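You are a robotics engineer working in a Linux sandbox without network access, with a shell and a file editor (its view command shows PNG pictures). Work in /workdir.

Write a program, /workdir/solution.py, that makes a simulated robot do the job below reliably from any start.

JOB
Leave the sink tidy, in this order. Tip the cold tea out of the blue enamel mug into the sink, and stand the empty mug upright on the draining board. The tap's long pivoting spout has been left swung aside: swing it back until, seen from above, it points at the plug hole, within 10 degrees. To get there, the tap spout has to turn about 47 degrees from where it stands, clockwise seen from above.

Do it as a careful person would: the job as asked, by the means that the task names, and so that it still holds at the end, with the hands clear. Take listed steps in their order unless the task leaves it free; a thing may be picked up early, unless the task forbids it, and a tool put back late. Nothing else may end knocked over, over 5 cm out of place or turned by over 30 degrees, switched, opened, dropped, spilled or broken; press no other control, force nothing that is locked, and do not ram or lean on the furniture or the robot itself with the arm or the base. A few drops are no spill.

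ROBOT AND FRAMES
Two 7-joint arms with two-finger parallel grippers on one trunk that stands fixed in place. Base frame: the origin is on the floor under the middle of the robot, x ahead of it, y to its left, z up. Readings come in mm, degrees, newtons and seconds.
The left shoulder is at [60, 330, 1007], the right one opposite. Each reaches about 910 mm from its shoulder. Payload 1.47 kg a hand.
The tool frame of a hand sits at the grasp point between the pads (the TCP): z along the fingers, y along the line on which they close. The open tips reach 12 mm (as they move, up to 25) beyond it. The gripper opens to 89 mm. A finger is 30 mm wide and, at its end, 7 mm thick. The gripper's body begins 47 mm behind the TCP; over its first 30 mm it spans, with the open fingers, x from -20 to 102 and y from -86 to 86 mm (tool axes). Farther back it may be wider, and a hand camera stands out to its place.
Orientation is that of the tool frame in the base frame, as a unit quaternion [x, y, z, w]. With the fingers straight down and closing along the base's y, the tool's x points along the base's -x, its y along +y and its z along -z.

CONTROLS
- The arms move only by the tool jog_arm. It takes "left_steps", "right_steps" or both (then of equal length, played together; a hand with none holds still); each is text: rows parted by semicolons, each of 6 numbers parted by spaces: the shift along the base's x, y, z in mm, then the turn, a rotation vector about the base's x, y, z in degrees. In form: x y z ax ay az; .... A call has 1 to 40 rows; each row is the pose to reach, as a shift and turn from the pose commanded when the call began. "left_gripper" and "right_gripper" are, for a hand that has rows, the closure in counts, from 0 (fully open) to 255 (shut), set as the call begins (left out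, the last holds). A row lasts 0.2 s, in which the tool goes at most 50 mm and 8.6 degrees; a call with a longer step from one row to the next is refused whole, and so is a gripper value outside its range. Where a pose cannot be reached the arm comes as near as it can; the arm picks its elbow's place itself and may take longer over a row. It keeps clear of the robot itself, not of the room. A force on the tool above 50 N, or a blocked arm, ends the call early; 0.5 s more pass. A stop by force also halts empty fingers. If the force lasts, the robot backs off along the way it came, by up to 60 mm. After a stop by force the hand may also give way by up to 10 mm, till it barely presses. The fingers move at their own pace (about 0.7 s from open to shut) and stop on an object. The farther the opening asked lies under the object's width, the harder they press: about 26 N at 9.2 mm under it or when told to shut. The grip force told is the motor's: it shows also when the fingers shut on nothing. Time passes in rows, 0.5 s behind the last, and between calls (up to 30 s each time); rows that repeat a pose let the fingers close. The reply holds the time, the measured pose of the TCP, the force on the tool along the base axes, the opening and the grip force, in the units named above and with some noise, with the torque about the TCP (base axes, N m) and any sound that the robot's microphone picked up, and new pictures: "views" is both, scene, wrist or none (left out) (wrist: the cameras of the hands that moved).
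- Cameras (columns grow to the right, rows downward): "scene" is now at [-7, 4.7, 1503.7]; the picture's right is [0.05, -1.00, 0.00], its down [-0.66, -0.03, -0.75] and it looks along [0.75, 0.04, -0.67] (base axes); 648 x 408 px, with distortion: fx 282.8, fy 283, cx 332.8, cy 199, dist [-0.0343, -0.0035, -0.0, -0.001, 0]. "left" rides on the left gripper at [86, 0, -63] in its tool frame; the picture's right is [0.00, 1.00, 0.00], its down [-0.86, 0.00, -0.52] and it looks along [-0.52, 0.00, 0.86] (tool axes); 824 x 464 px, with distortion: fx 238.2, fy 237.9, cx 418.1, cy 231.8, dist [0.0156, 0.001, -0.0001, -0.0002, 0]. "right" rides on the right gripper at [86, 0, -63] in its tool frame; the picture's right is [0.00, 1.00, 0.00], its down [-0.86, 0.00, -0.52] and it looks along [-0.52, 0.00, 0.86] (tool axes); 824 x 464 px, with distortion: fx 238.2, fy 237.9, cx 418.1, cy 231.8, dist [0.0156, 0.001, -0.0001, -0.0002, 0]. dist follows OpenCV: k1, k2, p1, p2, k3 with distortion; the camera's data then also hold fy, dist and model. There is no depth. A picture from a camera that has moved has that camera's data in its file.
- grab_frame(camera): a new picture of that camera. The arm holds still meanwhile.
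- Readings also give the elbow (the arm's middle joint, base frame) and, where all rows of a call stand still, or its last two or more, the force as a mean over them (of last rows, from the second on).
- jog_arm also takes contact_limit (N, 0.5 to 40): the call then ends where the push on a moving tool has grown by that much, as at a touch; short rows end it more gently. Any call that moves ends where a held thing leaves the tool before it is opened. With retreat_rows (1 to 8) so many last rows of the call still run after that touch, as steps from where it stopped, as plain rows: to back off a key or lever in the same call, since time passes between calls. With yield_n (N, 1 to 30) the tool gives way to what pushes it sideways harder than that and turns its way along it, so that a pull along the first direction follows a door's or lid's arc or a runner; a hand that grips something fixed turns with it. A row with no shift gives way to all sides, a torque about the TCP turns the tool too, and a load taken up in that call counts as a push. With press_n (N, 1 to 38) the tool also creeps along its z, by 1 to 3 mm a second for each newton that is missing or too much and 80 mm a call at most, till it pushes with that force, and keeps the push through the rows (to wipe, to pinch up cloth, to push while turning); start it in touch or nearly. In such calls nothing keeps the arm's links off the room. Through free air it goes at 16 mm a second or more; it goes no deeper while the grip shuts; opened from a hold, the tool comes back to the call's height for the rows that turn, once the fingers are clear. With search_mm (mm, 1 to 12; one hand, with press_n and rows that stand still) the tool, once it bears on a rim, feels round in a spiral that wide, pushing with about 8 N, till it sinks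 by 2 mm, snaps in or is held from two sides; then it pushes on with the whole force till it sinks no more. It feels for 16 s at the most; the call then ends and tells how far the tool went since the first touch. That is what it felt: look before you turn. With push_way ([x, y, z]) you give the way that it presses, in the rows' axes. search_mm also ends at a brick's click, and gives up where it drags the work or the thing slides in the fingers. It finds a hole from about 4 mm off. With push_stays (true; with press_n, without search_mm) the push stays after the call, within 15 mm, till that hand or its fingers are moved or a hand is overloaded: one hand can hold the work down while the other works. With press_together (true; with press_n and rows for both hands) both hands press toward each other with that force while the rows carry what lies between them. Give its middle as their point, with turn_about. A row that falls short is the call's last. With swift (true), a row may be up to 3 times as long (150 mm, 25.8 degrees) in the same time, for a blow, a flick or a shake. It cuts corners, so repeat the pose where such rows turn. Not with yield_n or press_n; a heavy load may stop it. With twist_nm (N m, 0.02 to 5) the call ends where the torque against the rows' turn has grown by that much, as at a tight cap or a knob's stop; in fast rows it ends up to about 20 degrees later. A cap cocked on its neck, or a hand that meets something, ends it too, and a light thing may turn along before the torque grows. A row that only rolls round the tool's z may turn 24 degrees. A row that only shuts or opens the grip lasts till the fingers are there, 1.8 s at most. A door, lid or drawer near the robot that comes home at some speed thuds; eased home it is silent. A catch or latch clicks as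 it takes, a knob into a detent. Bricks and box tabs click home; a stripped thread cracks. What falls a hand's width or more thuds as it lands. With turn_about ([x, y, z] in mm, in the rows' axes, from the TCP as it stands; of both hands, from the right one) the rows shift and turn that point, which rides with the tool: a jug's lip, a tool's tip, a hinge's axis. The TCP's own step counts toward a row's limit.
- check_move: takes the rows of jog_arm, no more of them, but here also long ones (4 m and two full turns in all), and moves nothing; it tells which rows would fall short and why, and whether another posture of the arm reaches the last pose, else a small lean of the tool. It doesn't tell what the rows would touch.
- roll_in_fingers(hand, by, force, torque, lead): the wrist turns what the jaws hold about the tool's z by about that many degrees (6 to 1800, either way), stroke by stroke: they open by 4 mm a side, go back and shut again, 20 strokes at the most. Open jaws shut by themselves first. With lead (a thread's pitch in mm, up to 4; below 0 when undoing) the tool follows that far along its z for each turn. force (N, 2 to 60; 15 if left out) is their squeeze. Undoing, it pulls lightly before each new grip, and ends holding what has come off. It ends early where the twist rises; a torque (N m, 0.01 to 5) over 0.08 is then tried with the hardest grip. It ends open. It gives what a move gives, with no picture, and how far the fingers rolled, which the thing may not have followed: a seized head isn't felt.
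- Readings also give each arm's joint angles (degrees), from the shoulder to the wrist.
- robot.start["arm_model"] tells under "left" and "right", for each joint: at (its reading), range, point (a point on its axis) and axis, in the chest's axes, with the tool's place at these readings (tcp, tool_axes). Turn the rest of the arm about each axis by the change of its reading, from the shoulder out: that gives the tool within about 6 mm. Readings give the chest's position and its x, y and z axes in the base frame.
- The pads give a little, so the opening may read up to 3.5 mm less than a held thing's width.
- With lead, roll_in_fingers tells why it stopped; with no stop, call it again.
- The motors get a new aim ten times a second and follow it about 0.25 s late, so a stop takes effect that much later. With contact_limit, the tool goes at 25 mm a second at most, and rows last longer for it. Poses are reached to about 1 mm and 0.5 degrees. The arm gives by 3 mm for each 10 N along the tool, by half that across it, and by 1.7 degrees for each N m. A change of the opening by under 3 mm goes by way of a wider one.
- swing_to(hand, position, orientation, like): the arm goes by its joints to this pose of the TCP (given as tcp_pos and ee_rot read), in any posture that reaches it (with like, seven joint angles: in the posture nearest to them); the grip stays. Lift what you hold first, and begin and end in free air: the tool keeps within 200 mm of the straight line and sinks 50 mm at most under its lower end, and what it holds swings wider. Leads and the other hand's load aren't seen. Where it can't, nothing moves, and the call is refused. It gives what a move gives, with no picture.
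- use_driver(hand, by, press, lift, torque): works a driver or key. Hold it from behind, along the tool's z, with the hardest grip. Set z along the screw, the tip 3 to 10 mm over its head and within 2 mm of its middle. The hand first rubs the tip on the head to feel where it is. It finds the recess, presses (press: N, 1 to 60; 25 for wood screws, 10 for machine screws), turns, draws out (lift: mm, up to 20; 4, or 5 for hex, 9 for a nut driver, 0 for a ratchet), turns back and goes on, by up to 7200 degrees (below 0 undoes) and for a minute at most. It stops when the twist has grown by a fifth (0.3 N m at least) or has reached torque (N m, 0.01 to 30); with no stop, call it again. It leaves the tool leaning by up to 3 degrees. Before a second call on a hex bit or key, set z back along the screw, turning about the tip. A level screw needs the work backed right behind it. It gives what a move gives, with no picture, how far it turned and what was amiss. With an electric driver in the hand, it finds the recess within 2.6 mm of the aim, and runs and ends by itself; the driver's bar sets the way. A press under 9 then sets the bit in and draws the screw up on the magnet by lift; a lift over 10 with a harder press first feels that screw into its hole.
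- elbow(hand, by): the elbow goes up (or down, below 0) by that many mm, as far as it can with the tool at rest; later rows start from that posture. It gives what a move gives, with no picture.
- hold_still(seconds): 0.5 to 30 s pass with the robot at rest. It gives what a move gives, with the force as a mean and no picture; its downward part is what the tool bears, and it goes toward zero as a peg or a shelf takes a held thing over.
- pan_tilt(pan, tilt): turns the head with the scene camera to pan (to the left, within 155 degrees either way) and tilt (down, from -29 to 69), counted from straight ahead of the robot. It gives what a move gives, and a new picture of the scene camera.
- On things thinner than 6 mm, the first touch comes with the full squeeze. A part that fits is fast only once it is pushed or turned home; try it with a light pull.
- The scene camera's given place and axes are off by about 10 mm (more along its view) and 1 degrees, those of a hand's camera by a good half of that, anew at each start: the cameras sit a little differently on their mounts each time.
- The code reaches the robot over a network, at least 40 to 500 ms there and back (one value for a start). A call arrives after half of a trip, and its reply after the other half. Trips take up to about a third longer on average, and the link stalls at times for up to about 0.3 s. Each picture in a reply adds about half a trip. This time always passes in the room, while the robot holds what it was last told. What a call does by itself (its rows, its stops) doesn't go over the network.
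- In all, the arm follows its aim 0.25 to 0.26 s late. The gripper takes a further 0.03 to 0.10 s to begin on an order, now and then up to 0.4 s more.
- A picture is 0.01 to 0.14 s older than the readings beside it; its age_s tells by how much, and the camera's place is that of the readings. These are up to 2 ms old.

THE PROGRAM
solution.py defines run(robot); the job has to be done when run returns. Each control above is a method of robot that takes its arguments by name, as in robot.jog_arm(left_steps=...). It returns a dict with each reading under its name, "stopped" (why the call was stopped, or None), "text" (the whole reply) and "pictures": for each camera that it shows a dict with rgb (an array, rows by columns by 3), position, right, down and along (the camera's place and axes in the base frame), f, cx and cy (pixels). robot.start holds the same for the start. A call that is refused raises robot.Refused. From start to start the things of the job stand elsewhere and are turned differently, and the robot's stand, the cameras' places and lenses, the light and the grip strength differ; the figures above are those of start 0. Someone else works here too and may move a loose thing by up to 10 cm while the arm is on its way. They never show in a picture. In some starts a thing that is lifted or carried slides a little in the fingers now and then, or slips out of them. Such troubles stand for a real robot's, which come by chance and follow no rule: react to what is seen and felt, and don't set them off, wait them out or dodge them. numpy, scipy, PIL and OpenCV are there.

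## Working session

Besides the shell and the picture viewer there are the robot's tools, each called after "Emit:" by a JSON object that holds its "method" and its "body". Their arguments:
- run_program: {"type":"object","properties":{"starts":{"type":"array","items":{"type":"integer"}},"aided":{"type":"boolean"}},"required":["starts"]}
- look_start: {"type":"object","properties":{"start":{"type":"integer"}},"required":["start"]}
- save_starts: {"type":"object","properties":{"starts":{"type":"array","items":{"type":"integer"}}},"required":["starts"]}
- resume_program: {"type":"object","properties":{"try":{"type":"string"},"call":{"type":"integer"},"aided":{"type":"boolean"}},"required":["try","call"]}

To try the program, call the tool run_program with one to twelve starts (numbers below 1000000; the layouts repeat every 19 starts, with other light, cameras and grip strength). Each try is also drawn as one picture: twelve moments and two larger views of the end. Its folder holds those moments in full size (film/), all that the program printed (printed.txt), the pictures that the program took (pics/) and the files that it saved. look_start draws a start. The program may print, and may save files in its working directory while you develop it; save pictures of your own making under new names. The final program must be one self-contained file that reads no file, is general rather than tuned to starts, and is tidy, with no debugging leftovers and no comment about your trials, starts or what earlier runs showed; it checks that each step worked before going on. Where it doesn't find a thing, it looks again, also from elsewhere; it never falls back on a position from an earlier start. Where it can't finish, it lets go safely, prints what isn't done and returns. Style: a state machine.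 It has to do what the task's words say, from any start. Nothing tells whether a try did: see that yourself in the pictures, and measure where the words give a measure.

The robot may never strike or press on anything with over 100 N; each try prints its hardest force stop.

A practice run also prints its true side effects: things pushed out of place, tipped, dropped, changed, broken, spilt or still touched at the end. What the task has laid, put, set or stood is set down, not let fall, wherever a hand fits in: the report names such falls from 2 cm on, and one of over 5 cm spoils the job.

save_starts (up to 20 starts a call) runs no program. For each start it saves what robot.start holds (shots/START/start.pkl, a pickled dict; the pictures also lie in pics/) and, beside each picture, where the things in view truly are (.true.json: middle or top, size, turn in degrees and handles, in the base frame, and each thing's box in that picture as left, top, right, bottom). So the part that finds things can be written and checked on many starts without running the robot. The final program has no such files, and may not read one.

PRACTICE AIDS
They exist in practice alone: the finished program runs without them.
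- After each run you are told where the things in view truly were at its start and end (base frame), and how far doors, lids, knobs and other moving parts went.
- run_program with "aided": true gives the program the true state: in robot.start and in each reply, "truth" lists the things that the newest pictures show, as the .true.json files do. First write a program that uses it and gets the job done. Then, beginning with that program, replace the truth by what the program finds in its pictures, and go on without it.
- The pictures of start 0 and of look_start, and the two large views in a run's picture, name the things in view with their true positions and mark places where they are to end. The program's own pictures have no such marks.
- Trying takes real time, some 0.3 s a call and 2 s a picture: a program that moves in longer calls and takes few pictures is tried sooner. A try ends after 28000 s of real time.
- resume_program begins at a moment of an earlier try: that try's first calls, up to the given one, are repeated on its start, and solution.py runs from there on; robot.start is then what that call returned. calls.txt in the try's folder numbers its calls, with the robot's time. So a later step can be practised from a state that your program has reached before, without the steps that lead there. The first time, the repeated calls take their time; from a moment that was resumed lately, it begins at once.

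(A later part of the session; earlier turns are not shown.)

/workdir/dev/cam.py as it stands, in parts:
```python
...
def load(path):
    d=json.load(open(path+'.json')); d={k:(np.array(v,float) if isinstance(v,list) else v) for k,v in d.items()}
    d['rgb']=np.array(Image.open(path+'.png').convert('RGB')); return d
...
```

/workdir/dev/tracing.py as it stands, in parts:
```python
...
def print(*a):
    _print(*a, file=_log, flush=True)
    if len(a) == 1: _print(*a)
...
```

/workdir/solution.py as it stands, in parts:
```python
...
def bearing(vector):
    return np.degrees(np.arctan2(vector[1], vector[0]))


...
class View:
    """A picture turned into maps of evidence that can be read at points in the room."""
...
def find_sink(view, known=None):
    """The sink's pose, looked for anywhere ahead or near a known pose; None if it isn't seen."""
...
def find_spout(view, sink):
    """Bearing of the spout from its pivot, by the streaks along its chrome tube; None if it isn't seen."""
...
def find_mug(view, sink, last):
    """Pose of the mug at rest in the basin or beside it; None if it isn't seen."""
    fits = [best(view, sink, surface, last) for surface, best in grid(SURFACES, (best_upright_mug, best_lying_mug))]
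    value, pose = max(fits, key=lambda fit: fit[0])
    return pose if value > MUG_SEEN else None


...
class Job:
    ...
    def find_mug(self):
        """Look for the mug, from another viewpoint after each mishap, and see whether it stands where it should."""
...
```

View /tmp/replan.png

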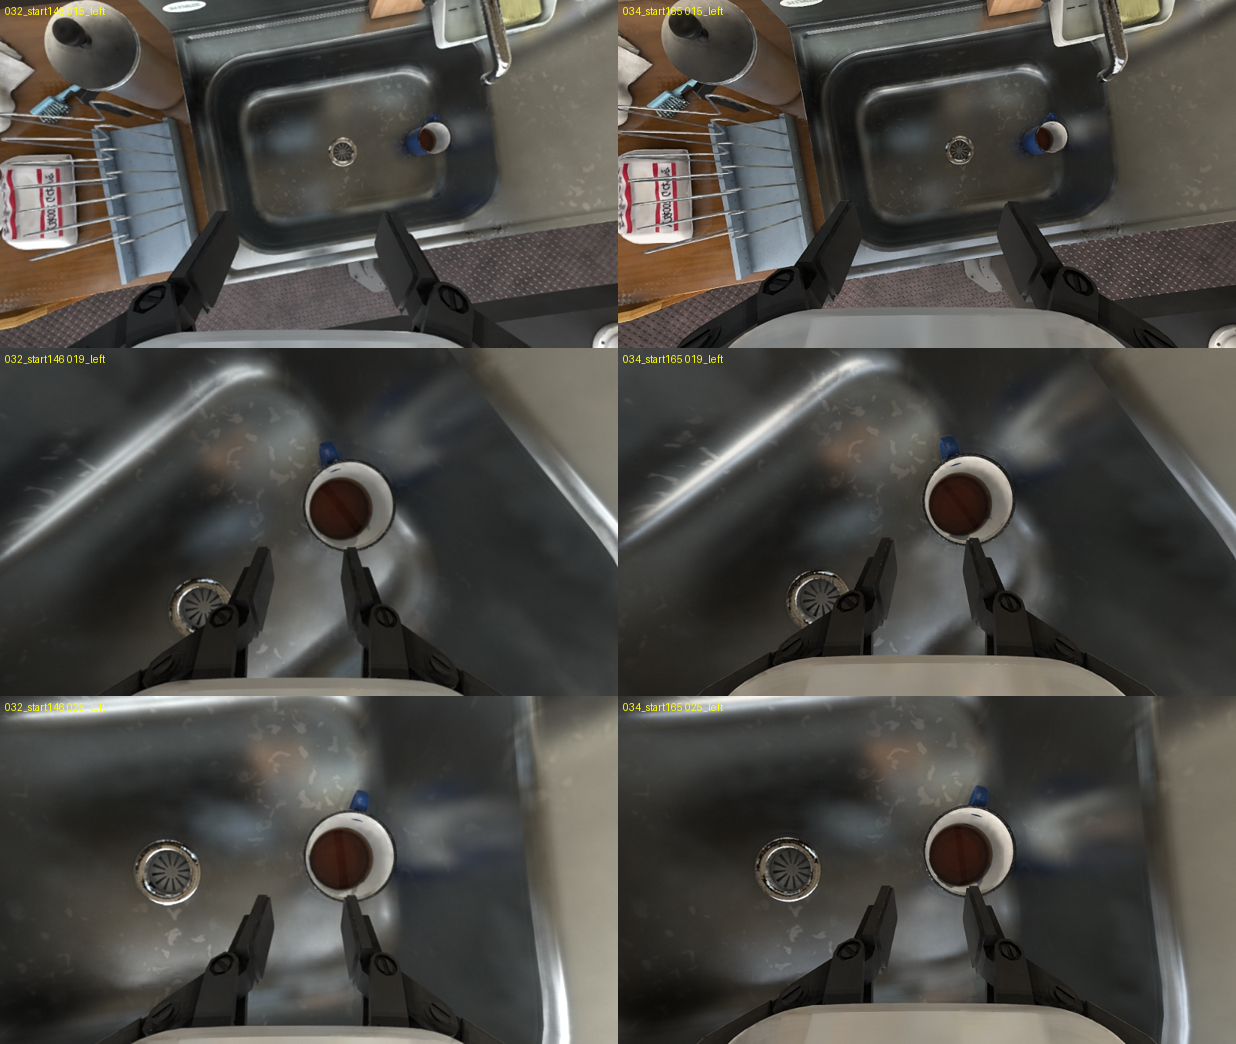

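```bash
cd /workdir; export OMP_NUM_THREADS=1; grep -n "class View" -A22 solution.py; PYTHONDONTWRITEBYTECODE=1 python - <<'E'
import json, numpy as np
from PIL import Image
import solution as S
def pic(r,f):
    d=json.load(open(f'runs/{r}/pics/{f}.json')); d['rgb']=np.array(Image.open(f'runs/{r}/pics/{f}.png').convert('RGB')); return S.View(d)
for r in ('032_start146','034_start165'):
    sink=S.find_sink(pic(r,'010_scene')); sink=S.find_sink(pic(r,'012_left'),sink); sink.spout_bearing=S.find_spout(pic(r,'012_left'),sink)
    m=None
    for f in ('015_left','019_left','025_left'):
        m=S.find_mug(pic(r,f),sink,m)
        print(r,f,np.round(m[:3,3]),'handle bearing',round(S.bearing(m[:3,0])))
E
```

```text
301:class View:
302-    """A picture turned into maps of evidence that can be read at points in the room."""
303-
304-    def __init__(self, picture, mount_error=(0, 0, 0)):
305-        self.picture = picture
306-        self.axes = np.array([picture['right'], picture['down'], picture['along']])
307-        self.position = np.array(picture['position']) + mount_error @ self.axes
308-        logs = np.log(cv2.GaussianBlur(np.float32(picture['rgb']), (0, 0), 0.7) + 10)
309-        self.light = logs.mean(2)
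310-        tint = logs - self.light[..., None]
311-        tint -= np.median(tint[np.abs(tint).max(2) <= np.quantile(np.abs(tint).max(2), 0.7)], 0)
312-        red, green, blue = cv2.split(tint)
313-        self.blue = ramp(blue - red, 0.3, 0.8) * ramp(blue - green, 0.05, 0.2)
314-        self.bluish = ramp(blue - red, 0.1, 1.1)
315-        self.tea = ramp(red - green, 0.15, 0.35) * ramp(red - blue, 0.25, 0.5)
316-        self.wood = ramp(red - green, 0.08, 0.22) * ramp(red - blue, 0.2, 0.45)
317-        self.detail = ramp(np.abs(self.light - cv2.GaussianBlur(self.light, (0, 0), 2)), 0.02, 0.12)
318-
319-    def project(self, points):
320-        x, y, z = np.moveaxis((points - self.position) @ self.axes.T, -1, 0)
321-        x, y = x / np.maximum(z, 1), y / np.maximum(z, 1)
322-        square = np.minimum(x * x + y * y, 5)
323-        k1, k2 = self.picture['dist'][:2]
032_start146 015_left [658.  22. 640.] handle bearing 96
032_start146 019_left [663.  14. 640.] handle bearing -25
032_start146 025_left [660.  17. 640.] handle bearing -26
034_start165 015_left [664.  16. 640.] handle bearing 98
034_start165 019_left [666.   8. 640.] handle bearing -23
034_start165 025_left [666.  12. 640.] handle bearing -23
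```

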